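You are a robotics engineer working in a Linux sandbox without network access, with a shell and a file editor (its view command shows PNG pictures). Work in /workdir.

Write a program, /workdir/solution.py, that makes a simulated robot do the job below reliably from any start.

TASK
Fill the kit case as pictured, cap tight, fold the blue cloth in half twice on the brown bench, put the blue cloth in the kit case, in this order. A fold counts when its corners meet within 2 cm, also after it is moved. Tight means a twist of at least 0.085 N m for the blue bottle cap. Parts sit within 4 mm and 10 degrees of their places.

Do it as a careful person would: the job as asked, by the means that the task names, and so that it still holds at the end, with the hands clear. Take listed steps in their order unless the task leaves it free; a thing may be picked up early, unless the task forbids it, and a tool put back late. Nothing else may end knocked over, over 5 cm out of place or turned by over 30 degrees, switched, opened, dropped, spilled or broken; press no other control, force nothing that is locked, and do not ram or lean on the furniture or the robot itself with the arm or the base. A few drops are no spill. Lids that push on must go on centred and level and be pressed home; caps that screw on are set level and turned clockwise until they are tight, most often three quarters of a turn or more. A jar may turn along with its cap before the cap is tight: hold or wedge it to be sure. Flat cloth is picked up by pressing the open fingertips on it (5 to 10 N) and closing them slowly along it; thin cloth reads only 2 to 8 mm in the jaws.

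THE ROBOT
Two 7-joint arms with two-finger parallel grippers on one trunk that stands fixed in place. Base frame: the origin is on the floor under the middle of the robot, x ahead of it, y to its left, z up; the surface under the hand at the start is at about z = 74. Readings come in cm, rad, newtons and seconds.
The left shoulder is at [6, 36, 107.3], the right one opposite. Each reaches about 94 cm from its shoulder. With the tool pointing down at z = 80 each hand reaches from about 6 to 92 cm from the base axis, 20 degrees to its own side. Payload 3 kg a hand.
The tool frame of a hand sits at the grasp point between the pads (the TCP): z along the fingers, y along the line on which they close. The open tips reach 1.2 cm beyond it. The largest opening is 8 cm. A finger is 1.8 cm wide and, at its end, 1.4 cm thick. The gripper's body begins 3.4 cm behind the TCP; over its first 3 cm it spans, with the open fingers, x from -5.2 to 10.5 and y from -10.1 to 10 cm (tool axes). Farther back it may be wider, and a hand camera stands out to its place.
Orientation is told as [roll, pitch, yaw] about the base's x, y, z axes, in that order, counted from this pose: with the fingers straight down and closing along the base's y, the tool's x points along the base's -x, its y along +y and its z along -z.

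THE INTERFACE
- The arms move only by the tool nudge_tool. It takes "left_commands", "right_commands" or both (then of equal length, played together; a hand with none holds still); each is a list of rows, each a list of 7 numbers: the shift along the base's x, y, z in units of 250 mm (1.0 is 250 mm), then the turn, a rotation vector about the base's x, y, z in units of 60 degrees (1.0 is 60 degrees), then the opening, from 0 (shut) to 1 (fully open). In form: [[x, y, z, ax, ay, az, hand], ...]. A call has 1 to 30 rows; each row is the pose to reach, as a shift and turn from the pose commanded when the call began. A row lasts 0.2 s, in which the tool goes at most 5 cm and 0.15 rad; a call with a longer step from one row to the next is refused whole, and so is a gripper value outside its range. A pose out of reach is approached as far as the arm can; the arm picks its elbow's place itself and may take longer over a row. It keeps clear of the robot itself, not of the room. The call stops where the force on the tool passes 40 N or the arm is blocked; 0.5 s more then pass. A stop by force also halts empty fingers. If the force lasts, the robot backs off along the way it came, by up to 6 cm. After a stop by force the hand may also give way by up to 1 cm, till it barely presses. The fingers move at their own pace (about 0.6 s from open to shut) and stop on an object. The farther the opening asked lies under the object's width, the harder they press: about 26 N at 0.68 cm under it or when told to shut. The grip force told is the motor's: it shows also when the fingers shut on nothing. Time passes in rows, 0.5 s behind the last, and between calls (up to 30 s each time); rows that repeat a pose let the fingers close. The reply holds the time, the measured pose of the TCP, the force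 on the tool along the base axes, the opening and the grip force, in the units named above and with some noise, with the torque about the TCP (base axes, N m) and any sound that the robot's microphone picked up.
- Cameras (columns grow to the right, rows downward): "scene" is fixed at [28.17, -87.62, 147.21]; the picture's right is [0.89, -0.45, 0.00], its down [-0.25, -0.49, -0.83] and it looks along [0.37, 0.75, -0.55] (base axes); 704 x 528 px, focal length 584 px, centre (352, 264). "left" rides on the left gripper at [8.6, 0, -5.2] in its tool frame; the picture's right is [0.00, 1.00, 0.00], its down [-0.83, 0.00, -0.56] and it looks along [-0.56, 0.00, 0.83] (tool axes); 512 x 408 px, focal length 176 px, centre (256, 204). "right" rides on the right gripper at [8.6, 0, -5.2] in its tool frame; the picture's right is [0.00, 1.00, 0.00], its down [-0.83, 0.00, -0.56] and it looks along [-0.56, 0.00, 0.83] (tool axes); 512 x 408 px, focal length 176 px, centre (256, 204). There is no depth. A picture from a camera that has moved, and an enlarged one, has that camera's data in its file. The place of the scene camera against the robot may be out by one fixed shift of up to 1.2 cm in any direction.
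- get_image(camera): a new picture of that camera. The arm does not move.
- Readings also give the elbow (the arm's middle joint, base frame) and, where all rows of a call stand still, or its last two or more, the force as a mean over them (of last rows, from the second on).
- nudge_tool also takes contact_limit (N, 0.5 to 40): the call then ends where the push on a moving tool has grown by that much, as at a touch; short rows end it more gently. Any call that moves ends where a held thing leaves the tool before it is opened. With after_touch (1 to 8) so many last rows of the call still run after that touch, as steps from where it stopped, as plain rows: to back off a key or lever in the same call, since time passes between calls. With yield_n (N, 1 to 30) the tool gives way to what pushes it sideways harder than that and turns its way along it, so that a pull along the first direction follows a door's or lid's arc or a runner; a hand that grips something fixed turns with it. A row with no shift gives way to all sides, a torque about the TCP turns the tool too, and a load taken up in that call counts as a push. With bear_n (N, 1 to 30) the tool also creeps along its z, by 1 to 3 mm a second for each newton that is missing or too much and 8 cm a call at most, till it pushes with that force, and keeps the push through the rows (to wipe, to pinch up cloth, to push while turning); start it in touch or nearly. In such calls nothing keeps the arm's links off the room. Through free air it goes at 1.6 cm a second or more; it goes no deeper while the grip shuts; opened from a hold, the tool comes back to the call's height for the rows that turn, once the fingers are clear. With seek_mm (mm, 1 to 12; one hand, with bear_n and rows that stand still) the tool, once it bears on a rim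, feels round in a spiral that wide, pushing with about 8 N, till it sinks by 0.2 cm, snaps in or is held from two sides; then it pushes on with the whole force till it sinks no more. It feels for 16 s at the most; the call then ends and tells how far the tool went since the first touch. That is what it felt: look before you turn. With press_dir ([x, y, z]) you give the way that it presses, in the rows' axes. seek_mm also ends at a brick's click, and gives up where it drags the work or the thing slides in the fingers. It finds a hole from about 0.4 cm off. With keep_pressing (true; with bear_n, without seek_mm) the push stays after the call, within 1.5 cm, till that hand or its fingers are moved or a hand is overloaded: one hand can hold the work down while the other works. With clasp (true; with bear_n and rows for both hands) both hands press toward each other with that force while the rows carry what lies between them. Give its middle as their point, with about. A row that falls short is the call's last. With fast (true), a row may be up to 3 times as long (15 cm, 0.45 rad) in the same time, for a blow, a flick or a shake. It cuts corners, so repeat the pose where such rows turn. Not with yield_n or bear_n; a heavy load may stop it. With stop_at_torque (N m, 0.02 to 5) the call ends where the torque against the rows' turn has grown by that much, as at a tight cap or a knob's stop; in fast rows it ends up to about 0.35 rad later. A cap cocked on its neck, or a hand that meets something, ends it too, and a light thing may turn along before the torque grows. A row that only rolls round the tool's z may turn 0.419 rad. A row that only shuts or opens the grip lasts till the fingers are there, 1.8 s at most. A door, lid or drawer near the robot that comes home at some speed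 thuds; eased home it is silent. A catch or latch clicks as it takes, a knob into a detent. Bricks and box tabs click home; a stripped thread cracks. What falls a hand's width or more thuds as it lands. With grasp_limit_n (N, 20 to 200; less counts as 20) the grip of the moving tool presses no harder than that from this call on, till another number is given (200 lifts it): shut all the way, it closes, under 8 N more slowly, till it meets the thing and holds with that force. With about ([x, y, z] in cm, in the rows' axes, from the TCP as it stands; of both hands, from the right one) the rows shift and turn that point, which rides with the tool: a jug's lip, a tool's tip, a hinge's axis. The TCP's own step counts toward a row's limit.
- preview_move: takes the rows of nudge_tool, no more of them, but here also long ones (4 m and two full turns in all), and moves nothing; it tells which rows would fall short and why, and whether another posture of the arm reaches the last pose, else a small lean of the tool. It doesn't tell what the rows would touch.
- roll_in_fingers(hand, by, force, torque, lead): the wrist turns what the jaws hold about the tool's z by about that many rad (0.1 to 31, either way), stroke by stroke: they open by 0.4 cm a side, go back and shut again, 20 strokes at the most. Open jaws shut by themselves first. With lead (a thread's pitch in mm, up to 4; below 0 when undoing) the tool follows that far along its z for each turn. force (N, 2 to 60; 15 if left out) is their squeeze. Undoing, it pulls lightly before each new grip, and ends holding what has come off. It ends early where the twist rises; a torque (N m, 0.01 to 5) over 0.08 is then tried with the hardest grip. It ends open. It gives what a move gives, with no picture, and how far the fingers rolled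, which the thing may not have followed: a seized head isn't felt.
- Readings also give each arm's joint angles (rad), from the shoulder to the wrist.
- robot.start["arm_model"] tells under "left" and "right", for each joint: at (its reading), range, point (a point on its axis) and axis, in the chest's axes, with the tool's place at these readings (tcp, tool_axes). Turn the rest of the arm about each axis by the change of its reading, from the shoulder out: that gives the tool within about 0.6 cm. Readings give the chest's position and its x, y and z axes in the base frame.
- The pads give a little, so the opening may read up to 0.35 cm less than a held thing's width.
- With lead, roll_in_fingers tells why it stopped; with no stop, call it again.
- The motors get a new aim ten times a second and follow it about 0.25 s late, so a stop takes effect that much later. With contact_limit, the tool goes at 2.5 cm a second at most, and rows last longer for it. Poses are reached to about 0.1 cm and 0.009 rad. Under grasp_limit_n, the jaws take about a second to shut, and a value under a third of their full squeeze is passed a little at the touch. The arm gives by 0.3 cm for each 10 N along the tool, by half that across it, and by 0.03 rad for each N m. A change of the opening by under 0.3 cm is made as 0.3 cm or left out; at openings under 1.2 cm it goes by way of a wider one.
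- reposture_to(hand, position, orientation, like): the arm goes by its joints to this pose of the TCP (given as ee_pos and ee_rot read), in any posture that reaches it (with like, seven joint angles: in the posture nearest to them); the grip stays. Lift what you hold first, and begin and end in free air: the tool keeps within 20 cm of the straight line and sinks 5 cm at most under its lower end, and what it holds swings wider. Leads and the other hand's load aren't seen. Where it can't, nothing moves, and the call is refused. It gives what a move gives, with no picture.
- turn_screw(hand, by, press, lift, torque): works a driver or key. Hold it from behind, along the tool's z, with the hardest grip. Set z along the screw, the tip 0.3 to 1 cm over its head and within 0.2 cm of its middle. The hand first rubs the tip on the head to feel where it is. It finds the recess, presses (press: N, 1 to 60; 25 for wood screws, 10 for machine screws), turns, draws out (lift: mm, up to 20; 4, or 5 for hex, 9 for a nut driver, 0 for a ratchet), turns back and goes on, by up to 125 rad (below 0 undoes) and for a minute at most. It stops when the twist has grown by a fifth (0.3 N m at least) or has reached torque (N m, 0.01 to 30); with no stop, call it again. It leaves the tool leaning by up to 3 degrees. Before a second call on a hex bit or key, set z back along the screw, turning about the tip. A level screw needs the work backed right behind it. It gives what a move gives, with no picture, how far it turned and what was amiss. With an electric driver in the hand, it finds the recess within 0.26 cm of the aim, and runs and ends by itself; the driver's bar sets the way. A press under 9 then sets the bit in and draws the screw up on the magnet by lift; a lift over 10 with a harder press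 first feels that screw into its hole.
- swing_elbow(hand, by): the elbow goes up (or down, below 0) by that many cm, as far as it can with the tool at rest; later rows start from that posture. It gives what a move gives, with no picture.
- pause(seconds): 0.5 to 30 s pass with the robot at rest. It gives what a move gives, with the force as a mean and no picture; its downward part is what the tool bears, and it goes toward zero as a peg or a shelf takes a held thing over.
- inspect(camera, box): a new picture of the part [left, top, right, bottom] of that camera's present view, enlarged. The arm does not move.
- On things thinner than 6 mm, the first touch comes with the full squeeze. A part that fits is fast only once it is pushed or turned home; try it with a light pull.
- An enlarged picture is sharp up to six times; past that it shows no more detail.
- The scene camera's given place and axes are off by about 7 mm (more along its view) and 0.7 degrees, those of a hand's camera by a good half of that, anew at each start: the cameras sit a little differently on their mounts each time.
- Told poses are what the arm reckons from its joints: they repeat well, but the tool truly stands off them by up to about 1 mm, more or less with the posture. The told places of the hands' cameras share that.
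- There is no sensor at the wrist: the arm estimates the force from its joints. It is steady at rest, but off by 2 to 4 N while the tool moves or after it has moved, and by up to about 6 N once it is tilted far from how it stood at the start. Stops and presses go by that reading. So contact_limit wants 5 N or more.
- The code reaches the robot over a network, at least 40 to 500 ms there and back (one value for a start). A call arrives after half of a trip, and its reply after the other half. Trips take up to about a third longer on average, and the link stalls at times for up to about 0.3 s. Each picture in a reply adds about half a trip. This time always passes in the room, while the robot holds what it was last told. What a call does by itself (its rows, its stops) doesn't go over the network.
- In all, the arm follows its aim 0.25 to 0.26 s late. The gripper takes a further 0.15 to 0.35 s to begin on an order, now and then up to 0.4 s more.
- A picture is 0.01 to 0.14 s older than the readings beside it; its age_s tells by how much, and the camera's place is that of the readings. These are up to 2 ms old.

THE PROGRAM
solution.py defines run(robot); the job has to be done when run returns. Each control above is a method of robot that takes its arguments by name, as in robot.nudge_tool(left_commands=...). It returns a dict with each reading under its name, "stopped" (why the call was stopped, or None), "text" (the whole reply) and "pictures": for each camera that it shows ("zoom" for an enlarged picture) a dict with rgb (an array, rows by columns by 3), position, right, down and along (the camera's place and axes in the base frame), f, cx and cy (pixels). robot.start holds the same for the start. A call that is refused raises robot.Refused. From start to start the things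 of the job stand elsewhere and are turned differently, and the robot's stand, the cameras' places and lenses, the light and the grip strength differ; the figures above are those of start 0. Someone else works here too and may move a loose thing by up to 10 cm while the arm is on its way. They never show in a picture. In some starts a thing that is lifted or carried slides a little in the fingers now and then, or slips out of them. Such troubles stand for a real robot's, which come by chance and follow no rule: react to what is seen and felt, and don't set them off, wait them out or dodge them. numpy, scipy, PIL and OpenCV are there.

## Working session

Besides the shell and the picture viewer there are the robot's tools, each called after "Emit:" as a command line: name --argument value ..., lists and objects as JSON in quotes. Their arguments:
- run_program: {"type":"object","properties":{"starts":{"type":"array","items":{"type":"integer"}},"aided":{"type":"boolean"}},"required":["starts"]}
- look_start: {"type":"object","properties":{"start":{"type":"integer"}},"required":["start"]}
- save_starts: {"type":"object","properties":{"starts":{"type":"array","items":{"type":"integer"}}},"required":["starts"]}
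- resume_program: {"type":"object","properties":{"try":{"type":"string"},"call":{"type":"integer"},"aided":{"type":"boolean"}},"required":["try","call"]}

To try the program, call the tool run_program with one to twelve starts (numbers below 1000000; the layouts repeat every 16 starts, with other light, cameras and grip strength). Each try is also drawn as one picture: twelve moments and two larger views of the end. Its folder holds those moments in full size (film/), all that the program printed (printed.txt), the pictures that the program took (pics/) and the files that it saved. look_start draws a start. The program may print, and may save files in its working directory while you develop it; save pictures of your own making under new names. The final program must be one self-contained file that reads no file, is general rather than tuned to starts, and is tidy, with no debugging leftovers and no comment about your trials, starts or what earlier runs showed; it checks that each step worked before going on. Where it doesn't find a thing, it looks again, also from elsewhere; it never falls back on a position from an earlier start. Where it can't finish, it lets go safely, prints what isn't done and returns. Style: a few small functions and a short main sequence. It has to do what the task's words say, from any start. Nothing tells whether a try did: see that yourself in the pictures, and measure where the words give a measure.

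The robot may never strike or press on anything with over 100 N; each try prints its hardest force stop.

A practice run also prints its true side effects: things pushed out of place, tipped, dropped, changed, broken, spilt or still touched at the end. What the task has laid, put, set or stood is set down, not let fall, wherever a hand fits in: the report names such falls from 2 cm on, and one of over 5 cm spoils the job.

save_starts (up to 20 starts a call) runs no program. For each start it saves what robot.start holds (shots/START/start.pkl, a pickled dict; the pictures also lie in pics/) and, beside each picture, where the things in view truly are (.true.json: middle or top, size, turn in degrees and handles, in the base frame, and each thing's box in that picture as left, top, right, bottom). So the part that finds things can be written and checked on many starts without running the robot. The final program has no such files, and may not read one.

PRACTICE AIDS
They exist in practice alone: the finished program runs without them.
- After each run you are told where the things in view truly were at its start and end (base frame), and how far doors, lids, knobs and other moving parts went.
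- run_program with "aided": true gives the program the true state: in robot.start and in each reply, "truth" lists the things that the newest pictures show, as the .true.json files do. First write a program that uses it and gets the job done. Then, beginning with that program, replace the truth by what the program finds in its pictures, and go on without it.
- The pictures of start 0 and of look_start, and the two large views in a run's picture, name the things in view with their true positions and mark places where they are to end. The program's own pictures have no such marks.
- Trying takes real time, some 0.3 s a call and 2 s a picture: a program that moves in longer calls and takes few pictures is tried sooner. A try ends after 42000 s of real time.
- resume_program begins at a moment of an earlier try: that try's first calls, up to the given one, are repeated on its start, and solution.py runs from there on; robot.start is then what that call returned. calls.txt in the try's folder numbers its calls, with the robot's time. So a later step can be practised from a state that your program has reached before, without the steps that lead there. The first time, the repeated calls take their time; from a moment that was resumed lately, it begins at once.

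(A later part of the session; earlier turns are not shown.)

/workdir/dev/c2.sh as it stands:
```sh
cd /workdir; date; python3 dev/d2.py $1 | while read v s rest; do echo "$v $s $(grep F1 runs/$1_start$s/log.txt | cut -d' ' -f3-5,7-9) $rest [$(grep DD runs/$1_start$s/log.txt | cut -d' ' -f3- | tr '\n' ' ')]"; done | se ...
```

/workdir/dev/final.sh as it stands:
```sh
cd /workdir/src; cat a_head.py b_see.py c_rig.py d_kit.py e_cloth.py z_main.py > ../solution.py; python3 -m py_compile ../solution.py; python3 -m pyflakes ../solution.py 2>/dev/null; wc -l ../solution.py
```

Emit:
run_program --starts '[64,65,66,68,71,74,75,79]' --aided true

```text
start 64: the program ran to its end; ended at 330 s after 205 calls; force stops 0; side effects: none; picture: runs/225_start64/film.png
truly, at the start (base frame, cm): silver dip bottle middle [71.6, 45.4, 77.6], turned 162.0 degrees; red polish pot middle [42.6, 40.7, 76.1], turned 57.0 degrees; round brush middle [70.7, 36.8, 79.2], turned 89.0 degrees; blue bottle cap middle [42.3, 31.1, 74.8], turned 29.0 degrees; white pot lid middle [52.6, 33.1, 74.5], turned 79.0 degrees; blue cloth middle [51.8, 6.5, 74.0], its own corners [[35.5, 21.6, 74.1], [36.8, -8.7, 74.1], [67.1, -8.0, 74.1], [65.9, 22.2, 74.1]], 100% lying open; brown bench top [64.0, 8.0, 74.0], turned -90.0 degrees; kit case top [46.0, -22.0, 74.4], turned -90.0 degrees; kit case middle [49.0, -22.0, 75.5], turned -90.0 degrees; care kit leaflet middle [84.4, -3.9, 87.3], turned -85.0 degrees; brush block middle [70.7, 36.8, 75.2], turned -91.0 degrees
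truly, at the end (base frame, cm): silver dip bottle middle [59.7, -15.5, 78.0], turned -164.0 degrees; red polish pot middle [42.6, 40.7, 76.1], turned 57.0 degrees; round brush middle [70.7, 36.8, 79.2], turned 89.0 degrees; blue bottle cap middle [59.7, -15.5, 81.1], turned -180.0 degrees; white pot lid middle [52.6, 33.1, 74.5], turned 79.0 degrees; blue cloth middle [51.8, 6.5, 74.0], its own corners [[35.5, 21.6, 74.1], [36.8, -8.7, 74.1], [67.1, -8.0, 74.1], [65.9, 22.2, 74.1]], 100% lying open; brown bench top [64.0, 8.0, 74.0], turned -90.0 degrees; kit case top [46.1, -22.0, 74.4], turned -90.0 degrees; kit case middle [49.1, -22.0, 75.5], turned -90.0 degrees; care kit leaflet middle [84.4, -3.9, 87.3], turned -85.0 degrees; brush block middle [70.7, 36.8, 75.2], turned -91.0 degrees

start 65: the program ran to its end; ended at 309 s after 197 calls; force stops 0; side effects: none; picture: runs/225_start65/film.png
truly, at the start (base frame, cm): silver dip bottle middle [55.4, 30.1, 77.6], turned 78.0 degrees; red polish pot middle [65.5, 22.0, 76.1], turned 85.0 degrees; round brush middle [71.9, 18.4, 79.2], turned 70.0 degrees; blue bottle cap middle [52.2, 22.5, 74.8], turned 43.0 degrees; white pot lid middle [76.3, 31.2, 74.5], turned -166.0 degrees; blue cloth middle [60.6, -1.2, 74.0], its own corners [[44.3, 13.9, 74.1], [45.5, -16.3, 74.1], [75.9, -15.7, 74.1], [74.7, 14.5, 74.1]], 100% lying open; brown bench top [79.0, -2.0, 74.0], turned -90.0 degrees; kit case top [61.0, -32.0, 74.4], turned -90.0 degrees; brush block middle [71.9, 18.4, 75.2], turned -110.0 degrees; kit case middle [64.0, -32.0, 75.5], turned -90.0 degrees
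truly, at the end (base frame, cm): silver dip bottle middle [74.7, -25.4, 78.0], turned 176.0 degrees; red polish pot middle [65.5, 22.0, 76.1], turned 85.0 degrees; round brush middle [71.9, 18.4, 79.2], turned 70.0 degrees; blue bottle cap middle [74.7, -25.4, 81.1], turned -5.0 degrees; white pot lid middle [76.3, 31.2, 74.5], turned -166.0 degrees; blue cloth middle [60.6, -1.2, 74.0], its own corners [[44.3, 13.9, 74.1], [45.5, -16.3, 74.1], [75.9, -15.7, 74.1], [74.7, 14.5, 74.1]], 100% lying open; brown bench top [79.0, -2.0, 74.0], turned -90.0 degrees; kit case top [61.1, -31.9, 74.4], turned -90.0 degrees; kit case middle [64.1, -32.0, 75.5], turned -90.0 degrees; care kit leaflet middle [99.2, -2.8, 87.3], turned -89.0 degrees

start 66: the program ran to its end; ended at 394 s after 219 calls; force stops 1, the hardest at 40 N; side effects: none; picture: runs/225_start66/film.png
truly, at the start (base frame, cm): silver dip bottle middle [42.5, 35.9, 77.6], turned 15.0 degrees; red polish pot middle [39.1, 20.5, 76.1], turned -105.0 degrees; round brush middle [58.3, 29.7, 79.2], turned 72.0 degrees; blue bottle cap middle [45.2, 17.8, 74.8], turned 147.0 degrees; white pot lid middle [51.2, 25.2, 74.5], turned -174.0 degrees; blue cloth middle [47.2, -3.1, 74.0], its own corners [[30.1, 11.1, 74.1], [33.0, -19.0, 74.1], [63.3, -16.7, 74.1], [60.4, 13.4, 74.1]], 100% lying open; brown bench top [59.0, -2.0, 74.0], turned -90.0 degrees; kit case top [41.0, -32.0, 74.4], turned -90.0 degrees; brush block middle [58.3, 29.7, 75.2], turned -108.0 degrees; kit case middle [44.0, -32.0, 75.5], turned -90.0 degrees; care kit leaflet middle [77.0, 8.0, 87.3], turned -101.0 degrees
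truly, at the end (base frame, cm): silver dip bottle middle [54.8, -25.4, 78.0], turned -27.0 degrees; red polish pot middle [31.5, 19.6, 76.1], turned -105.0 degrees; round brush middle [58.3, 29.7, 79.2], turned 72.0 degrees; blue bottle cap middle [54.8, -25.4, 81.1], turned -127.0 degrees; white pot lid middle [51.2, 25.2, 74.5], turned -174.0 degrees; blue cloth middle [47.2, -3.1, 74.0], its own corners [[30.1, 11.1, 74.1], [33.0, -19.0, 74.1], [63.3, -16.7, 74.1], [60.4, 13.4, 74.1]], 100% lying open; brown bench top [59.0, -2.0, 74.0], turned -90.0 degrees; kit case top [41.2, -31.9, 74.4], turned -90.0 degrees; kit case middle [44.2, -31.9, 75.5], turned -90.0 degrees; brush block middle [58.3, 29.7, 75.2], turned -108.0 degrees; care kit leaflet middle [77.0, 8.0, 87.3], turned -101.0 degrees

start 68: the program ran to its end; ended at 354 s after 191 calls; force stops 0; side effects: none; picture: runs/225_start68/film.png
truly, at the start (base frame, cm): silver dip bottle middle [42.5, 38.1, 77.6], turned -62.0 degrees; red polish pot middle [51.6, 26.2, 76.1], turned -141.0 degrees; round brush middle [58.8, 34.0, 79.2], turned 97.0 degrees; blue bottle cap middle [57.8, 26.9, 74.8], turned -94.0 degrees; white pot lid middle [41.2, 30.7, 74.5], turned 141.0 degrees; blue cloth middle [49.1, 2.2, 74.0], its own corners [[33.4, 17.9, 74.1], [33.5, -12.4, 74.1], [63.8, -12.9, 74.1], [63.8, 17.4, 74.1]], 100% lying open; brown bench top [64.0, 3.0, 74.0], turned -90.0 degrees; kit case top [46.0, -27.0, 74.4], turned -90.0 degrees; brush block middle [58.8, 34.0, 75.2], turned -83.0 degrees; kit case middle [49.0, -27.0, 75.5], turned -90.0 degrees
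truly, at the end (base frame, cm): silver dip bottle middle [59.8, -20.4, 78.0], turned -121.0 degrees; red polish pot middle [51.6, 26.2, 76.1], turned -141.0 degrees; round brush middle [58.8, 34.0, 79.2], turned 97.0 degrees; blue bottle cap middle [59.8, -20.4, 81.1], turned 93.0 degrees; white pot lid middle [41.2, 30.7, 74.5], turned 141.0 degrees; blue cloth middle [49.1, 2.2, 74.0], its own corners [[33.4, 17.9, 74.1], [33.5, -12.4, 74.1], [63.8, -12.9, 74.1], [63.8, 17.4, 74.1]], 100% lying open; brown bench top [64.0, 3.0, 74.0], turned -90.0 degrees; kit case top [46.2, -26.9, 74.4], turned -90.0 degrees; kit case middle [49.2, -27.0, 75.5], turned -90.0 degrees; brush block middle [58.8, 34.0, 75.2], turned -83.0 degrees

start 71: the program ran to its end; ended at 361 s after 225 calls; force stops 0; side effects: none; picture: runs/225_start71/film.png
truly, at the start (base frame, cm): silver dip bottle middle [37.9, 48.3, 77.6], turned 138.0 degrees; red polish pot middle [33.7, 35.4, 76.1], turned 39.0 degrees; round brush middle [58.9, 23.6, 79.2], turned 81.0 degrees; blue bottle cap middle [48.4, 21.5, 74.8], turned -63.0 degrees; white pot lid middle [31.5, 24.8, 74.5], turned -101.0 degrees; blue cloth middle [36.0, 3.5, 74.0], its own corners [[19.7, 18.6, 74.1], [20.9, -11.6, 74.1], [51.3, -11.0, 74.1], [50.1, 19.2, 74.1]], 100% lying open; brown bench top [54.0, 3.0, 74.0], turned -90.0 degrees; kit case top [36.0, -27.0, 74.4], turned -90.0 degrees; care kit leaflet middle [76.8, -5.4, 87.3], turned -91.0 degrees; brush block middle [58.9, 23.6, 75.2], turned -99.0 degrees; kit case middle [39.0, -27.0, 75.5], turned -90.0 degrees
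truly, at the end (base frame, cm): silver dip bottle middle [49.7, -20.3, 78.0], turned 73.0 degrees; red polish pot middle [33.7, 35.4, 76.1], turned 39.0 degrees; round brush middle [58.9, 23.6, 79.2], turned 81.0 degrees; blue bottle cap middle [49.7, -20.3, 81.0], turned 106.0 degrees; white pot lid middle [31.5, 24.8, 74.5], turned -101.0 degrees; blue cloth middle [36.0, 3.5, 74.0], its own corners [[19.7, 18.6, 74.1], [20.9, -11.6, 74.1], [51.3, -11.0, 74.1], [50.1, 19.2, 74.1]], 100% lying open; brown bench top [54.0, 3.0, 74.0], turned -90.0 degrees; kit case top [36.1, -26.9, 74.4], turned -90.0 degrees; kit case middle [39.1, -26.9, 75.5], turned -90.0 degrees; care kit leaflet middle [76.8, -5.4, 87.3], turned -91.0 degrees

start 74: the program ran to its end; ended at 348 s after 192 calls; force stops 0; side effects: none; picture: runs/225_start74/film.png
truly, at the start (base frame, cm): silver dip bottle middle [39.0, 36.7, 77.6], turned -144.0 degrees; red polish pot middle [48.9, 32.5, 76.1], turned -74.0 degrees; round brush middle [51.5, 39.3, 79.2], turned 96.0 degrees; blue bottle cap middle [42.9, 53.5, 74.8], turned 52.0 degrees; white pot lid middle [35.7, 28.6, 74.5], turned -115.0 degrees; blue cloth middle [53.0, 6.7, 74.0], its own corners [[36.9, 22.0, 74.1], [37.7, -8.2, 74.1], [68.1, -8.0, 74.1], [67.3, 22.2, 74.1]], 100% lying open; brown bench top [64.0, 8.0, 74.0], turned -90.0 degrees; kit case top [46.0, -22.0, 74.4], turned -90.0 degrees; brush block middle [51.5, 39.3, 75.2], turned -84.0 degrees; care kit leaflet middle [82.1, 19.5, 87.3], turned -103.0 degrees; kit case middle [49.0, -22.0, 75.5], turned -90.0 degrees
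truly, at the end (base frame, cm): silver dip bottle middle [59.7, -15.4, 78.0], turned 155.0 degrees; red polish pot middle [48.9, 32.5, 76.1], turned -74.0 degrees; round brush middle [51.5, 39.3, 79.2], turned 96.0 degrees; blue bottle cap middle [59.7, -15.4, 81.0], turned 144.0 degrees; white pot lid middle [35.7, 28.6, 74.5], turned -115.0 degrees; blue cloth middle [53.0, 6.7, 74.0], its own corners [[36.9, 22.0, 74.1], [37.7, -8.2, 74.1], [68.1, -8.0, 74.1], [67.3, 22.2, 74.1]], 100% lying open; brown bench top [64.0, 8.0, 74.0], turned -90.0 degrees; kit case top [46.1, -21.9, 74.4], turned -90.0 degrees; kit case middle [49.1, -22.0, 75.5], turned -90.0 degrees; brush block middle [51.5, 39.3, 75.2], turned -84.0 degrees

start 75: the program ran to its end; ended at 347 s after 176 calls; force stops 0; side effects: none; picture: runs/225_start75/film.png
truly, at the start (base frame, cm): silver dip bottle middle [42.0, 29.3, 77.6], turned -95.0 degrees; red polish pot middle [34.4, 24.6, 76.1], turned -80.0 degrees; round brush middle [64.6, 17.7, 79.2], turned 72.0 degrees; blue bottle cap middle [47.8, 33.0, 74.8], turned 84.0 degrees; white pot lid middle [54.4, 28.5, 74.5], turned -67.0 degrees; blue cloth middle [46.6, -3.7, 74.0], its own corners [[29.9, 10.9, 74.1], [32.0, -19.3, 74.1], [62.3, -17.8, 74.1], [60.2, 12.4, 74.1]], 100% lying open; brown bench top [59.0, -2.0, 74.0], turned -90.0 degrees; kit case top [41.0, -32.0, 74.4], turned -90.0 degrees; brush block middle [64.6, 17.7, 75.2], turned -108.0 degrees; care kit leaflet middle [78.2, -11.0, 87.3], turned -97.0 degrees; kit case middle [44.0, -32.0, 75.5], turned -90.0 degrees
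truly, at the end (base frame, cm): silver dip bottle middle [54.7, -25.3, 78.0], turned -134.0 degrees; red polish pot middle [34.4, 24.6, 76.1], turned -80.0 degrees; round brush middle [64.6, 17.7, 79.2], turned 72.0 degrees; blue bottle cap middle [54.7, -25.3, 81.0], turned -40.0 degrees; white pot lid middle [54.4, 28.5, 74.5], turned -67.0 degrees; blue cloth middle [46.6, -3.7, 74.0], its own corners [[29.9, 10.9, 74.1], [32.0, -19.3, 74.1], [62.3, -17.8, 74.1], [60.2, 12.4, 74.1]], 100% lying open; brown bench top [59.0, -2.0, 74.0], turned -90.0 degrees; kit case top [41.2, -31.9, 74.4], turned -90.0 degrees; kit case middle [44.2, -31.9, 75.5], turned -90.0 degrees; care kit leaflet middle [78.2, -11.0, 87.3], turned -97.0 degrees

start 79: the program ran to its end; ended at 292 s after 194 calls; force stops 0; side effects: none; picture: runs/225_start79/film.png
truly, at the start (base frame, cm): silver dip bottle middle [58.3, 35.1, 77.6], turned 6.0 degrees; red polish pot middle [40.9, 33.1, 76.1], turned 111.0 degrees; round brush middle [58.0, 19.9, 79.2], turned 88.0 degrees; blue bottle cap middle [33.4, 16.9, 74.8], turned -130.0 degrees; white pot lid middle [25.6, 20.6, 74.5], turned 136.0 degrees; blue cloth middle [41.8, -2.0, 74.0], its own corners [[24.9, 12.4, 74.1], [27.4, -17.8, 74.1], [57.7, -15.9, 74.1], [55.2, 14.3, 74.1]], 100% lying open; brown bench top [54.0, -2.0, 74.0], turned -90.0 degrees; kit case top [36.0, -32.0, 74.4], turned -90.0 degrees; care kit leaflet middle [73.2, -14.8, 87.3], turned -95.0 degrees; brush block middle [58.0, 19.9, 75.2], turned -92.0 degrees; kit case middle [39.0, -32.0, 75.5], turned -90.0 degrees
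truly, at the end (base frame, cm): silver dip bottle middle [49.6, -25.5, 78.0], turned -56.0 degrees; red polish pot middle [40.9, 33.1, 76.1], turned 111.0 degrees; round brush middle [58.0, 19.9, 79.2], turned 88.0 degrees; blue bottle cap middle [49.6, -25.5, 81.0], turned 5.0 degrees; white pot lid middle [25.6, 20.6, 74.5], turned 136.0 degrees; blue cloth middle [41.8, -2.0, 74.0], its own corners [[24.9, 12.4, 74.1], [27.4, -17.8, 74.1], [57.7, -15.9, 74.1], [55.2, 14.3, 74.1]], 100% lying open; brown bench top [54.0, -2.0, 74.0], turned -90.0 degrees; kit case top [36.1, -32.0, 74.4], turned -90.0 degrees; kit case middle [39.1, -32.0, 75.5], turned -90.0 degrees; care kit leaflet middle [73.2, -14.8, 87.3], turned -95.0 degrees
```

```bash
cd /workdir && grep -H -E "SCREW|passed|FAILED" runs/225_*/log.txt | sed 's/runs.225_start//; s/.log.txt//' | cut -c1-200; cat runs/225_start66/log.txt | cut -c1-150
```

```text
64:323 SCREW True  0 ---- 153 ---- 345 23 345 [ 59.73 -15.47  81.6 ] 32.0
65:302 SCREW True  191 --4- 344 ---- 183 -3-2 178 34 178 [ 74.7  -25.48  81.54] 37.5
66:341 STOP #187 stopped in row 4 (right hand): the force on the tool passed its limit at 40 N (the readings are from after the stop); the commande
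66:387 SCREW True  273 ---- 69 -44- 264 33 260 [ 54.84 -25.5   81.35] 23.1
68:345 SCREW True  233 -2-- 19 ---- 221 2-42 214 [ 59.73 -20.62  81.45] 23.6
71:353 SCREW True  54 -34 202 ---- 33 23 34 [ 49.7  -20.32  81.62] 37.2
74:340 SCREW True  15 ---- 160 ---- 355 3-32 349 [ 59.73 -15.3   81.59] 36.7
75:337 SCREW True  116 ---- 266 ---- 94 33 94 [ 54.8  -25.27  81.61] 41.0
79:285 SCREW True  82 ---- 234 ---- 61 -33 61 [ 49.67 -25.43  81.48] 44.3
70 locate #40 left bottle [0.03 0.03] 19 
81 STOP #48 stopped in row 5 (left hand): the held thing left the tool; the commanded pose is now the measured one
82 Trying again: the bottle is not in the fingers.
91   NOT PACKED bottle [42.6, 35.9, 77.6] tilt 0 yaw 17.0
102 locate #58 left bottle [-0.02  0.06] 19 
136 locate #79 right bottle [0.02 0.03] 85 
154 STOP #88 stopped in row 6 (right hand): the held thing left the tool; the commanded pose is now the measured one
156 Trying again: the bottle is not in the fingers.
167   NOT PACKED bottle [50.2, -17.8, 77.7] tilt 1 yaw 15.0
217 locate #116 right bottle [-0.02  0.02] 87 
241   seat bottle True 1 [78.72] [0.03 0.06] 0.70
254 locate #137 right cap [-0.01  0.04] 148 
281   seat cap True 1 [82.19] [ 0.05 -0.06] 1.13
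310   tight False [ 54.46 -25.59  81.9 ]
341 STOP #187 stopped in row 4 (right hand): the force on the tool passed its limit at 40 N (the readings are from after the stop); the commande
354   tight False [ 54.79 -25.39  81.48]
387 SCREW True  273 ---- 69 -44- 264 33 260 [ 54.84 -25.5   81.35] 23.1
394 KIT DONE
```

```bash
cd /workdir && sh dev/final.sh && cp solution.py dev/fallback_226.py && python3 -m pyflakes solution.py 2>/dev/null
```

```text
1266 ../solution.py
```

Emit:
run_program --starts '[400,401,402,403,404,405,406,407,408,409,410,411]'

```text
start 400: the program ran to its end; ended at 702 s after 399 calls; force stops 0; side effects: none; picture: runs/226_start400/film.png
truly, at the start (base frame, cm): silver dip bottle middle [71.6, 45.4, 77.6], turned 162.0 degrees; red polish pot middle [42.6, 40.7, 76.1], turned 57.0 degrees; round brush middle [70.7, 36.8, 79.2], turned 89.0 degrees; blue bottle cap middle [42.3, 31.1, 74.8], turned 29.0 degrees; white pot lid middle [52.6, 33.1, 74.5], turned 79.0 degrees; blue cloth middle [51.8, 6.5, 74.0], its own corners [[35.5, 21.6, 74.1], [36.8, -8.7, 74.1], [67.1, -8.0, 74.1], [65.9, 22.2, 74.1]], 100% lying open; brown bench top [64.0, 8.0, 74.0], turned -90.0 degrees; kit case top [46.0, -22.0, 74.4], turned -90.0 degrees; kit case middle [49.0, -22.0, 75.5], turned -90.0 degrees; care kit leaflet middle [84.4, -3.9, 87.3], turned -85.0 degrees; brush block middle [70.7, 36.8, 75.2], turned -91.0 degrees
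truly, at the end (base frame, cm): silver dip bottle middle [59.7, -15.5, 78.0], turned 90.0 degrees; red polish pot middle [59.5, -22.6, 76.5], turned 49.0 degrees; round brush middle [59.5, -29.1, 79.1], turned 80.0 degrees; blue bottle cap middle [59.7, -15.5, 81.1], turned 116.0 degrees; white pot lid middle [59.5, -22.6, 78.5], turned 76.0 degrees; blue cloth middle [45.9, -21.9, 75.1], its own corners [[38.9, -14.5, 74.6], [39.4, -14.6, 75.1], [39.0, -14.9, 75.1], [39.0, -14.3, 74.5]], 24% lying open; brown bench top [64.0, 8.0, 74.0], turned -90.0 degrees; kit case top [46.1, -22.0, 74.4], turned -90.0 degrees; kit case middle [49.1, -22.0, 75.5], turned -90.0 degrees; care kit leaflet middle [84.4, -3.9, 87.3], turned -85.0 degrees; brush block middle [70.7, 36.8, 75.2], turned -91.0 degrees
Trying again: the pot is not in the fingers.
The job is done.

start 401: the program ran to its end; ended at 834 s after 398 calls; force stops 0; side effects: none; picture: runs/226_start401/film.png
truly, at the start (base frame, cm): silver dip bottle middle [55.4, 30.1, 77.6], turned 78.0 degrees; red polish pot middle [65.5, 22.0, 76.1], turned 85.0 degrees; round brush middle [71.9, 18.4, 79.2], turned 70.0 degrees; blue bottle cap middle [52.2, 22.5, 74.8], turned 43.0 degrees; white pot lid middle [76.3, 31.2, 74.5], turned -166.0 degrees; blue cloth middle [60.6, -1.2, 74.0], its own corners [[44.3, 13.9, 74.1], [45.5, -16.3, 74.1], [75.9, -15.7, 74.1], [74.7, 14.5, 74.1]], 100% lying open; brown bench top [79.0, -2.0, 74.0], turned -90.0 degrees; kit case top [61.0, -32.0, 74.4], turned -90.0 degrees; kit case middle [64.0, -32.0, 75.5], turned -90.0 degrees; brush block middle [71.9, 18.4, 75.2], turned -110.0 degrees; care kit leaflet middle [99.2, -2.7, 87.3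], turned -89.0 degrees
truly, at the end (base frame, cm): silver dip bottle middle [74.7, -25.3, 78.0], turned 30.0 degrees; red polish pot middle [74.7, -32.4, 76.5], turned 117.0 degrees; round brush middle [74.6, -38.9, 79.1], turned 90.0 degrees; blue bottle cap middle [74.7, -25.3, 81.1], turned -142.0 degrees; white pot lid middle [74.7, -32.4, 78.5], turned -162.0 degrees; blue cloth middle [60.9, -32.5, 75.0], its own corners [[53.7, -25.4, 74.6], [54.2, -25.3, 74.9], [53.8, -25.2, 75.1], [54.6, -25.2, 74.5]], 24% lying open; brown bench top [79.0, -2.0, 74.0], turned -90.0 degrees; kit case top [61.2, -32.0, 74.4], turned -90.0 degrees; kit case middle [64.2, -32.0, 75.5], turned -90.0 degrees
The job is done.

start 402: the program ran to its end; ended at 742 s after 381 calls; force stops 0; side effects: none; picture: runs/226_start402/film.png
truly, at the start (base frame, cm): silver dip bottle middle [42.5, 35.9, 77.6], turned 15.0 degrees; red polish pot middle [39.1, 20.5, 76.1], turned -105.0 degrees; round brush middle [58.3, 29.7, 79.2], turned 72.0 degrees; blue bottle cap middle [45.2, 17.8, 74.8], turned 147.0 degrees; white pot lid middle [51.2, 25.2, 74.5], turned -174.0 degrees; blue cloth middle [47.2, -3.1, 74.0], its own corners [[30.1, 11.1, 74.1], [33.0, -19.0, 74.1], [63.3, -16.7, 74.1], [60.4, 13.4, 74.1]], 100% lying open; brown bench top [59.0, -2.0, 74.0], turned -90.0 degrees; kit case top [41.0, -32.0, 74.4], turned -90.0 degrees; brush block middle [58.3, 29.7, 75.2], turned -108.0 degrees; care kit leaflet middle [77.1, 8.0, 87.3], turned -101.0 degrees; kit case middle [44.0, -32.0, 75.5], turned -90.0 degrees
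truly, at the end (base frame, cm): silver dip bottle middle [54.7, -25.7, 78.0], turned -28.0 degrees; red polish pot middle [54.6, -32.8, 76.5], turned -92.0 degrees; round brush middle [54.5, -39.3, 79.1], turned 69.0 degrees; blue bottle cap middle [54.7, -25.7, 81.0], turned -74.0 degrees; white pot lid middle [54.6, -32.8, 78.5], turned -142.0 degrees; blue cloth middle [40.9, -33.2, 74.9], its own corners [[33.4, -26.2, 74.6], [34.2, -25.8, 75.1], [34.1, -26.2, 75.2], [34.0, -26.1, 74.5]], 25% lying open; brown bench top [59.0, -2.0, 74.0], turned -90.0 degrees; kit case top [41.2, -32.2, 74.4], turned -91.0 degrees; kit case middle [44.2, -32.2, 75.5], turned -91.0 degrees; brush block middle [58.3, 29.7, 75.2], turned -109.0 degrees
Trying again: the cap is not in the fingers.
The job is done.

start 403: the program ran to its end; ended at 985 s after 458 calls; force stops 0; side effects: none; picture: runs/226_start403/film.png
truly, at the start (base frame, cm): silver dip bottle middle [39.7, 26.0, 77.6], turned 147.0 degrees; red polish pot middle [69.7, 16.3, 76.2], turned 85.0 degrees; round brush middle [51.9, 34.3, 79.2], turned 119.0 degrees; blue bottle cap middle [64.9, 40.7, 74.8], turned 70.0 degrees; white pot lid middle [40.7, 39.2, 74.5], turned 68.0 degrees; blue cloth middle [57.2, 5.3, 74.0], its own corners [[40.7, 20.2, 74.1], [42.4, -10.0, 74.1], [72.7, -9.0, 74.1], [71.1, 21.2, 74.1]], 100% lying open; brown bench top [64.0, 3.0, 74.0], turned -90.0 degrees; kit case top [46.0, -27.0, 74.4], turned -90.0 degrees; brush block middle [51.9, 34.3, 75.2], turned -61.0 degrees; kit case middle [49.0, -27.0, 75.5], turned -90.0 degrees; care kit leaflet middle [83.7, -9.0, 87.3], turned -94.0 degrees
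truly, at the end (base frame, cm): silver dip bottle middle [59.7, -20.4, 78.0], turned 108.0 degrees; red polish pot middle [59.5, -27.6, 76.5], turned 111.0 degrees; round brush middle [59.5, -34.0, 79.1], turned 113.0 degrees; blue bottle cap middle [59.7, -20.4, 81.1], turned -127.0 degrees; white pot lid middle [59.5, -27.6, 78.5], turned 64.0 degrees; blue cloth middle [45.8, -27.6, 75.1], its own corners [[38.7, -21.0, 74.6], [39.6, -19.6, 75.0], [38.6, -20.2, 75.2], [39.2, -21.0, 74.5]], 26% lying open; brown bench top [64.0, 3.0, 74.0], turned -90.0 degrees; kit case top [46.1, -27.0, 74.4], turned -90.0 degrees; kit case middle [49.1, -27.0, 75.5], turned -90.0 degrees; brush block middle [51.9, 34.3, 75.2], turned -61.0 degrees; care kit leaflet middle [83.7, -9.0, 87.3], turned -94.0 degrees
Trying again: the cap is not in the fingers.
Trying again: the pot is not in the fingers.
The job is done.

start 404: the program ran to its end; ended at 765 s after 381 calls; force stops 0; side effects: none; picture: runs/226_start404/film.png
truly, at the start (base frame, cm): silver dip bottle middle [42.5, 38.1, 77.6], turned -62.0 degrees; red polish pot middle [51.6, 26.2, 76.1], turned -141.0 degrees; round brush middle [58.8, 34.0, 79.2], turned 97.0 degrees; blue bottle cap middle [57.8, 27.0, 74.8], turned -94.0 degrees; white pot lid middle [41.2, 30.8, 74.5], turned 141.0 degrees; blue cloth middle [49.1, 2.2, 74.0], its own corners [[33.4, 17.9, 74.1], [33.5, -12.3, 74.1], [63.8, -12.9, 74.1], [63.8, 17.4, 74.1]], 100% lying open; brown bench top [64.0, 3.0, 74.0], turned -90.0 degrees; kit case top [46.0, -27.0, 74.4], turned -90.0 degrees; brush block middle [58.8, 34.0, 75.2], turned -83.0 degrees; kit case middle [49.0, -27.0, 75.5], turned -90.0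 degrees
truly, at the end (base frame, cm): silver dip bottle middle [59.7, -20.3, 78.0], turned -116.0 degrees; red polish pot middle [59.6, -27.4, 76.5], turned -149.0 degrees; round brush middle [59.6, -33.9, 79.1], turned 86.0 degrees; blue bottle cap middle [59.7, -20.3, 81.0], turned 103.0 degrees; white pot lid middle [59.6, -27.4, 78.5], turned 148.0 degrees; blue cloth middle [45.8, -27.7, 75.0], its own corners [[37.9, -21.1, 74.6], [38.8, -21.1, 75.2], [38.5, -21.9, 75.3], [38.2, -20.9, 74.5]], 23% lying open; brown bench top [64.0, 3.0, 74.0], turned -90.0 degrees; kit case top [46.1, -26.9, 74.4], turned -90.0 degrees; kit case middle [49.1, -26.9, 75.5], turned -90.0 degrees; brush block middle [58.8, 34.0, 75.2], turned -83.0 degrees
Trying again: the pot is not in the fingers.
The job is done.

start 405: the program ran to its end; ended at 697 s after 359 calls; force stops 0; side effects: none; picture: runs/226_start405/film.png
truly, at the start (base frame, cm): silver dip bottle middle [51.9, 21.6, 77.6], turned 180.0 degrees; red polish pot middle [71.7, 29.1, 76.1], turned -112.0 degrees; round brush middle [54.9, 28.2, 79.2], turned 83.0 degrees; blue bottle cap middle [68.2, 20.0, 74.8], turned -161.0 degrees; white pot lid middle [49.5, 36.3, 74.5], turned -71.0 degrees; blue cloth middle [60.0, -1.9, 74.0], its own corners [[43.7, 13.2, 74.1], [45.0, -17.1, 74.1], [75.3, -16.3, 74.1], [74.1, 13.9, 74.1]], 100% lying open; brown bench top [69.0, -2.0, 74.0], turned -90.0 degrees; kit case top [51.0, -32.0, 74.4], turned -90.0 degrees; brush block middle [54.9, 28.2, 75.2], turned -97.0 degrees; kit case middle [54.0, -32.0, 75.5], turned -90.0 degrees; care kit leaflet middle [88.3, 3.5, 87.3], turned -96.0 degrees
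truly, at the end (base frame, cm): silver dip bottle middle [64.7, -25.8, 78.0], turned 149.0 degrees; red polish pot middle [64.7, -32.8, 76.5], turned -114.0 degrees; round brush middle [64.5, -39.3, 79.1], turned 85.0 degrees; blue bottle cap middle [64.7, -25.8, 81.1], turned -47.0 degrees; white pot lid middle [64.7, -32.8, 78.5], turned -49.0 degrees; blue cloth middle [50.8, -32.2, 75.0], its own corners [[43.7, -24.9, 74.6], [44.3, -24.9, 75.2], [44.2, -25.1, 75.2], [44.0, -24.6, 74.5]], 24% lying open; brown bench top [69.0, -2.0, 74.0], turned -90.0 degrees; kit case top [51.1, -32.2, 74.4], turned -90.0 degrees; kit case middle [54.1, -32.3, 75.5], turned -90.0 degrees; brush block middle [54.9, 28.2, 75.2], turned -97.0 degrees
The job is done.

start 406: the program ran to its end; ended at 805 s after 396 calls; force stops 0; side effects: none; picture: runs/226_start406/film.png
truly, at the start (base frame, cm): silver dip bottle middle [42.4, 17.3, 77.6], turned 95.0 degrees; red polish pot middle [47.6, 25.9, 76.1], turned 19.0 degrees; round brush middle [65.8, 28.8, 79.2], turned 113.0 degrees; blue bottle cap middle [33.7, 19.5, 74.8], turned 112.0 degrees; white pot lid middle [74.7, 17.6, 74.5], turned -156.0 degrees; blue cloth middle [42.4, -1.1, 74.0], its own corners [[26.3, 14.2, 74.1], [27.2, -16.0, 74.1], [57.5, -15.8, 74.1], [56.7, 14.5, 74.1]], 100% lying open; brown bench top [59.0, -2.0, 74.0], turned -90.0 degrees; kit case top [41.0, -32.0, 74.4], turned -90.0 degrees; care kit leaflet middle [77.3, -9.7, 87.3], turned -85.0 degrees; kit case middle [44.0, -32.0, 75.5], turned -90.0 degrees; brush block middle [65.8, 28.8, 75.2], turned -67.0 degrees
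truly, at the end (base frame, cm): silver dip bottle middle [54.7, -25.5, 78.0], turned 75.0 degrees; red polish pot middle [54.7, -32.8, 76.5], turned 29.0 degrees; round brush middle [54.6, -39.1, 79.1], turned 102.0 degrees; blue bottle cap middle [54.7, -25.5, 81.0], turned -101.0 degrees; white pot lid middle [54.7, -32.8, 78.5], turned -73.0 degrees; blue cloth middle [40.8, -31.2, 75.0], its own corners [[34.2, -23.5, 74.5], [34.9, -23.4, 75.2], [33.8, -24.4, 75.1], [34.4, -23.4, 74.5]], 25% lying open; brown bench top [59.0, -2.0, 74.0], turned -90.0 degrees; kit case top [41.1, -32.1, 74.4], turned -90.0 degrees; kit case middle [44.1, -32.1, 75.5], turned -90.0 degrees; care kit leaflet middle [77.3, -9.7, 87.3], turned -85.0 degrees; brush block middle [65.8, 28.8, 75.2], turned -67.0 degrees
Trying again: the bottle is not in the fingers.
The job is done.

start 407: the program ran to its end; ended at 729 s after 366 calls; force stops 0; side effects: none; picture: runs/226_start407/film.png
truly, at the start (base frame, cm): silver dip bottle middle [37.9, 48.3, 77.6], turned 138.0 degrees; red polish pot middle [33.7, 35.4, 76.1], turned 39.0 degrees; round brush middle [58.9, 23.6, 79.2], turned 81.0 degrees; blue bottle cap middle [48.4, 21.5, 74.8], turned -63.0 degrees; white pot lid middle [31.5, 24.8, 74.5], turned -101.0 degrees; blue cloth middle [36.0, 3.5, 74.0], its own corners [[19.7, 18.6, 74.1], [20.9, -11.6, 74.1], [51.3, -11.0, 74.1], [50.1, 19.2, 74.1]], 100% lying open; brown bench top [54.0, 3.0, 74.0], turned -90.0 degrees; kit case top [36.0, -27.0, 74.4], turned -90.0 degrees; care kit leaflet middle [76.8, -5.4, 87.3], turned -91.0 degrees; brush block middle [58.9, 23.6, 75.2], turned -99.0 degrees; kit case middle [39.0, -27.0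, 75.5], turned -90.0 degrees
truly, at the end (base frame, cm): silver dip bottle middle [49.8, -20.6, 78.0], turned 50.0 degrees; red polish pot middle [49.6, -27.8, 76.5], turned 40.0 degrees; round brush middle [49.6, -34.2, 79.1], turned 74.0 degrees; blue bottle cap middle [49.8, -20.6, 81.0], turned 95.0 degrees; white pot lid middle [49.6, -27.8, 78.5], turned -99.0 degrees; blue cloth middle [36.0, -27.4, 75.1], its own corners [[28.6, -20.4, 74.6], [29.3, -20.3, 75.1], [29.4, -20.1, 75.2], [29.0, -20.2, 74.5]], 24% lying open; brown bench top [54.0, 3.0, 74.0], turned -90.0 degrees; kit case top [36.2, -27.1, 74.4], turned -91.0 degrees; kit case middle [39.2, -27.1, 75.5], turned -91.0 degrees; care kit leaflet middle [76.8, -5.4, 87.3], turned -91.0 degrees
The job is done.

start 408: the program ran to its end; ended at 623 s after 325 calls; force stops 0; side effects: none; picture: runs/226_start408/film.png
truly, at the start (base frame, cm): silver dip bottle middle [47.5, 26.4, 77.6], turned -97.0 degrees; red polish pot middle [53.3, 19.0, 76.1], turned 121.0 degrees; round brush middle [74.3, 18.1, 79.2], turned 71.0 degrees; blue bottle cap middle [42.1, 16.7, 74.8], turned 82.0 degrees; white pot lid middle [69.8, 35.3, 74.5], turned 95.0 degrees; blue cloth middle [56.9, -2.9, 74.0], its own corners [[41.0, 12.6, 74.1], [41.5, -17.7, 74.1], [71.9, -17.7, 74.1], [71.4, 12.5, 74.1]], 100% lying open; brown bench top [69.0, -2.0, 74.0], turned -90.0 degrees; kit case top [51.0, -32.0, 74.4], turned -90.0 degrees; kit case middle [54.0, -32.0, 75.5], turned -90.0 degrees; brush block middle [74.3, 18.1, 75.2], turned -109.0 degrees; care kit leaflet middle [87.7, -13.6, 87.3], turned -102.0 degrees
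truly, at the end (base frame, cm): silver dip bottle middle [64.7, -25.4, 78.0], turned -137.0 degrees; red polish pot middle [64.6, -32.5, 76.5], turned 141.0 degrees; round brush middle [64.6, -39.0, 79.1], turned 75.0 degrees; blue bottle cap middle [64.7, -25.4, 81.1], turned -102.0 degrees; white pot lid middle [64.6, -32.5, 78.5], turned 88.0 degrees; blue cloth middle [50.8, -31.4, 75.0], its own corners [[43.7, -24.1, 74.6], [44.1, -24.3, 75.2], [43.9, -24.4, 75.3], [44.4, -23.8, 74.5]], 25% lying open; brown bench top [69.0, -2.0, 74.0], turned -90.0 degrees; kit case top [51.1, -32.0, 74.4], turned -90.0 degrees; kit case middle [54.1, -32.0, 75.5], turned -90.0 degrees; care kit leaflet middle [87.7, -13.6, 87.3], turned -102.0 degrees
The job is done.

start 409: the program ran to its end; ended at 622 s after 345 calls; force stops 0; side effects: none; picture: runs/226_start409/film.png
truly, at the start (base frame, cm): silver dip bottle middle [47.3, 23.5, 77.6], turned 160.0 degrees; red polish pot middle [38.3, 24.5, 76.1], turned -163.0 degrees; round brush middle [71.7, 18.7, 79.2], turned 104.0 degrees; blue bottle cap middle [56.7, 24.3, 74.8], turned -17.0 degrees; white pot lid middle [64.1, 21.4, 74.5], turned -71.0 degrees; blue cloth middle [57.1, -3.5, 74.0], its own corners [[39.9, 10.6, 74.1], [43.0, -19.5, 74.1], [73.3, -17.0, 74.1], [70.2, 13.1, 74.1]], 100% lying open; brown bench top [69.0, -2.0, 74.0], turned -90.0 degrees; kit case top [51.0, -32.0, 74.4], turned -90.0 degrees; kit case middle [54.0, -32.0, 75.5], turned -90.0 degrees; brush block middle [71.7, 18.7, 75.2], turned -76.0 degrees; care kit leaflet middle [88.0, 1.0, 87.3], turned -89.0 degrees
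truly, at the end (base frame, cm): silver dip bottle middle [64.7, -25.6, 78.0], turned 158.0 degrees; red polish pot middle [64.7, -32.7, 76.5], turned -156.0 degrees; round brush middle [64.6, -39.1, 79.1], turned 125.0 degrees; blue bottle cap middle [64.7, -25.6, 81.1], turned 107.0 degrees; white pot lid middle [64.7, -32.7, 78.5], turned -66.0 degrees; blue cloth middle [51.0, -31.4, 75.0], its own corners [[43.9, -24.1, 74.6], [44.7, -24.0, 75.0], [44.2, -24.0, 75.1], [44.6, -23.9, 74.5]], 25% lying open; brown bench top [69.0, -2.0, 74.0], turned -90.0 degrees; kit case top [51.2, -32.0, 74.4], turned -90.0 degrees; kit case middle [54.2, -32.1, 75.5], turned -90.0 degrees
The job is done.

start 410: the program ran to its end; ended at 782 s after 414 calls; force stops 1, the hardest at 40 N; side effects: none; picture: runs/226_start410/film.png
truly, at the start (base frame, cm): silver dip bottle middle [39.0, 36.7, 77.6], turned -144.0 degrees; red polish pot middle [48.9, 32.5, 76.1], turned -74.0 degrees; round brush middle [51.5, 39.3, 79.2], turned 96.0 degrees; blue bottle cap middle [42.9, 53.5, 74.8], turned 52.0 degrees; white pot lid middle [35.7, 28.6, 74.5], turned -115.0 degrees; blue cloth middle [53.0, 6.7, 74.0], its own corners [[36.9, 22.0, 74.1], [37.7, -8.2, 74.1], [68.1, -8.0, 74.1], [67.3, 22.2, 74.1]], 100% lying open; brown bench top [64.0, 8.0, 74.0], turned -90.0 degrees; kit case top [46.0, -22.0, 74.4], turned -90.0 degrees; brush block middle [51.5, 39.3, 75.2], turned -84.0 degrees; kit case middle [49.0, -22.0, 75.5], turned -90.0 degrees; care kit leaflet middle [82.1, 19.5, 87.3], turned -103.0 degrees
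truly, at the end (base frame, cm): silver dip bottle middle [59.6, -15.4, 78.0], turned 167.0 degrees; red polish pot middle [59.6, -22.6, 76.5], turned -98.0 degrees; round brush middle [59.6, -29.0, 79.1], turned 81.0 degrees; blue bottle cap middle [59.6, -15.4, 81.0], turned -154.0 degrees; white pot lid middle [59.6, -22.6, 78.5], turned -111.0 degrees; blue cloth middle [46.0, -22.1, 75.0], its own corners [[38.3, -15.5, 74.5], [38.8, -15.6, 75.0], [38.8, -15.1, 75.1], [38.5, -15.5, 74.5]], 25% lying open; brown bench top [64.0, 8.0, 74.0], turned -90.0 degrees; kit case top [46.1, -22.0, 74.4], turned -90.0 degrees; kit case middle [49.1, -22.0, 75.5], turned -90.0 degrees; brush block middle [51.5, 39.3, 75.2], turned -84.0 degrees
The job is done.

start 411: the program ran to its end; ended at 743 s after 350 calls; force stops 0; side effects: none; picture: runs/226_start411/film.png
truly, at the start (base frame, cm): silver dip bottle middle [42.0, 29.3, 77.6], turned -95.0 degrees; red polish pot middle [34.4, 24.6, 76.1], turned -80.0 degrees; round brush middle [64.6, 17.7, 79.2], turned 72.0 degrees; blue bottle cap middle [47.8, 33.0, 74.8], turned 84.0 degrees; white pot lid middle [54.4, 28.5, 74.5], turned -67.0 degrees; blue cloth middle [46.6, -3.7, 74.0], its own corners [[29.9, 10.9, 74.1], [32.0, -19.3, 74.1], [62.3, -17.8, 74.1], [60.2, 12.4, 74.1]], 100% lying open; brown bench top [59.0, -2.0, 74.0], turned -90.0 degrees; kit case top [41.0, -32.0, 74.4], turned -90.0 degrees; care kit leaflet middle [78.2, -11.0, 87.3], turned -97.0 degrees; brush block middle [64.6, 17.7, 75.2], turned -108.0 degrees; kit case middle [44.0, -32.0, 75.5], turned -90.0 degrees
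truly, at the end (base frame, cm): silver dip bottle middle [54.6, -25.4, 78.0], turned -133.0 degrees; red polish pot middle [54.5, -32.5, 76.5], turned -72.0 degrees; round brush middle [54.5, -38.9, 79.1], turned 75.0 degrees; blue bottle cap middle [54.6, -25.4, 81.0], turned -55.0 degrees; white pot lid middle [54.5, -32.5, 78.5], turned -82.0 degrees; blue cloth middle [40.4, -32.0, 75.0], its own corners [[33.2, -24.9, 74.6], [33.9, -25.0, 75.0], [33.6, -24.8, 75.1], [33.7, -24.6, 74.5]], 24% lying open; brown bench top [59.0, -2.0, 74.0], turned -90.0 degrees; kit case top [41.1, -32.0, 74.4], turned -90.0 degrees; kit case middle [44.1, -32.0, 75.5], turned -90.0 degrees; care kit leaflet middle [78.2, -11.0, 87.3], turned -97.0 degrees
The job is done.
```

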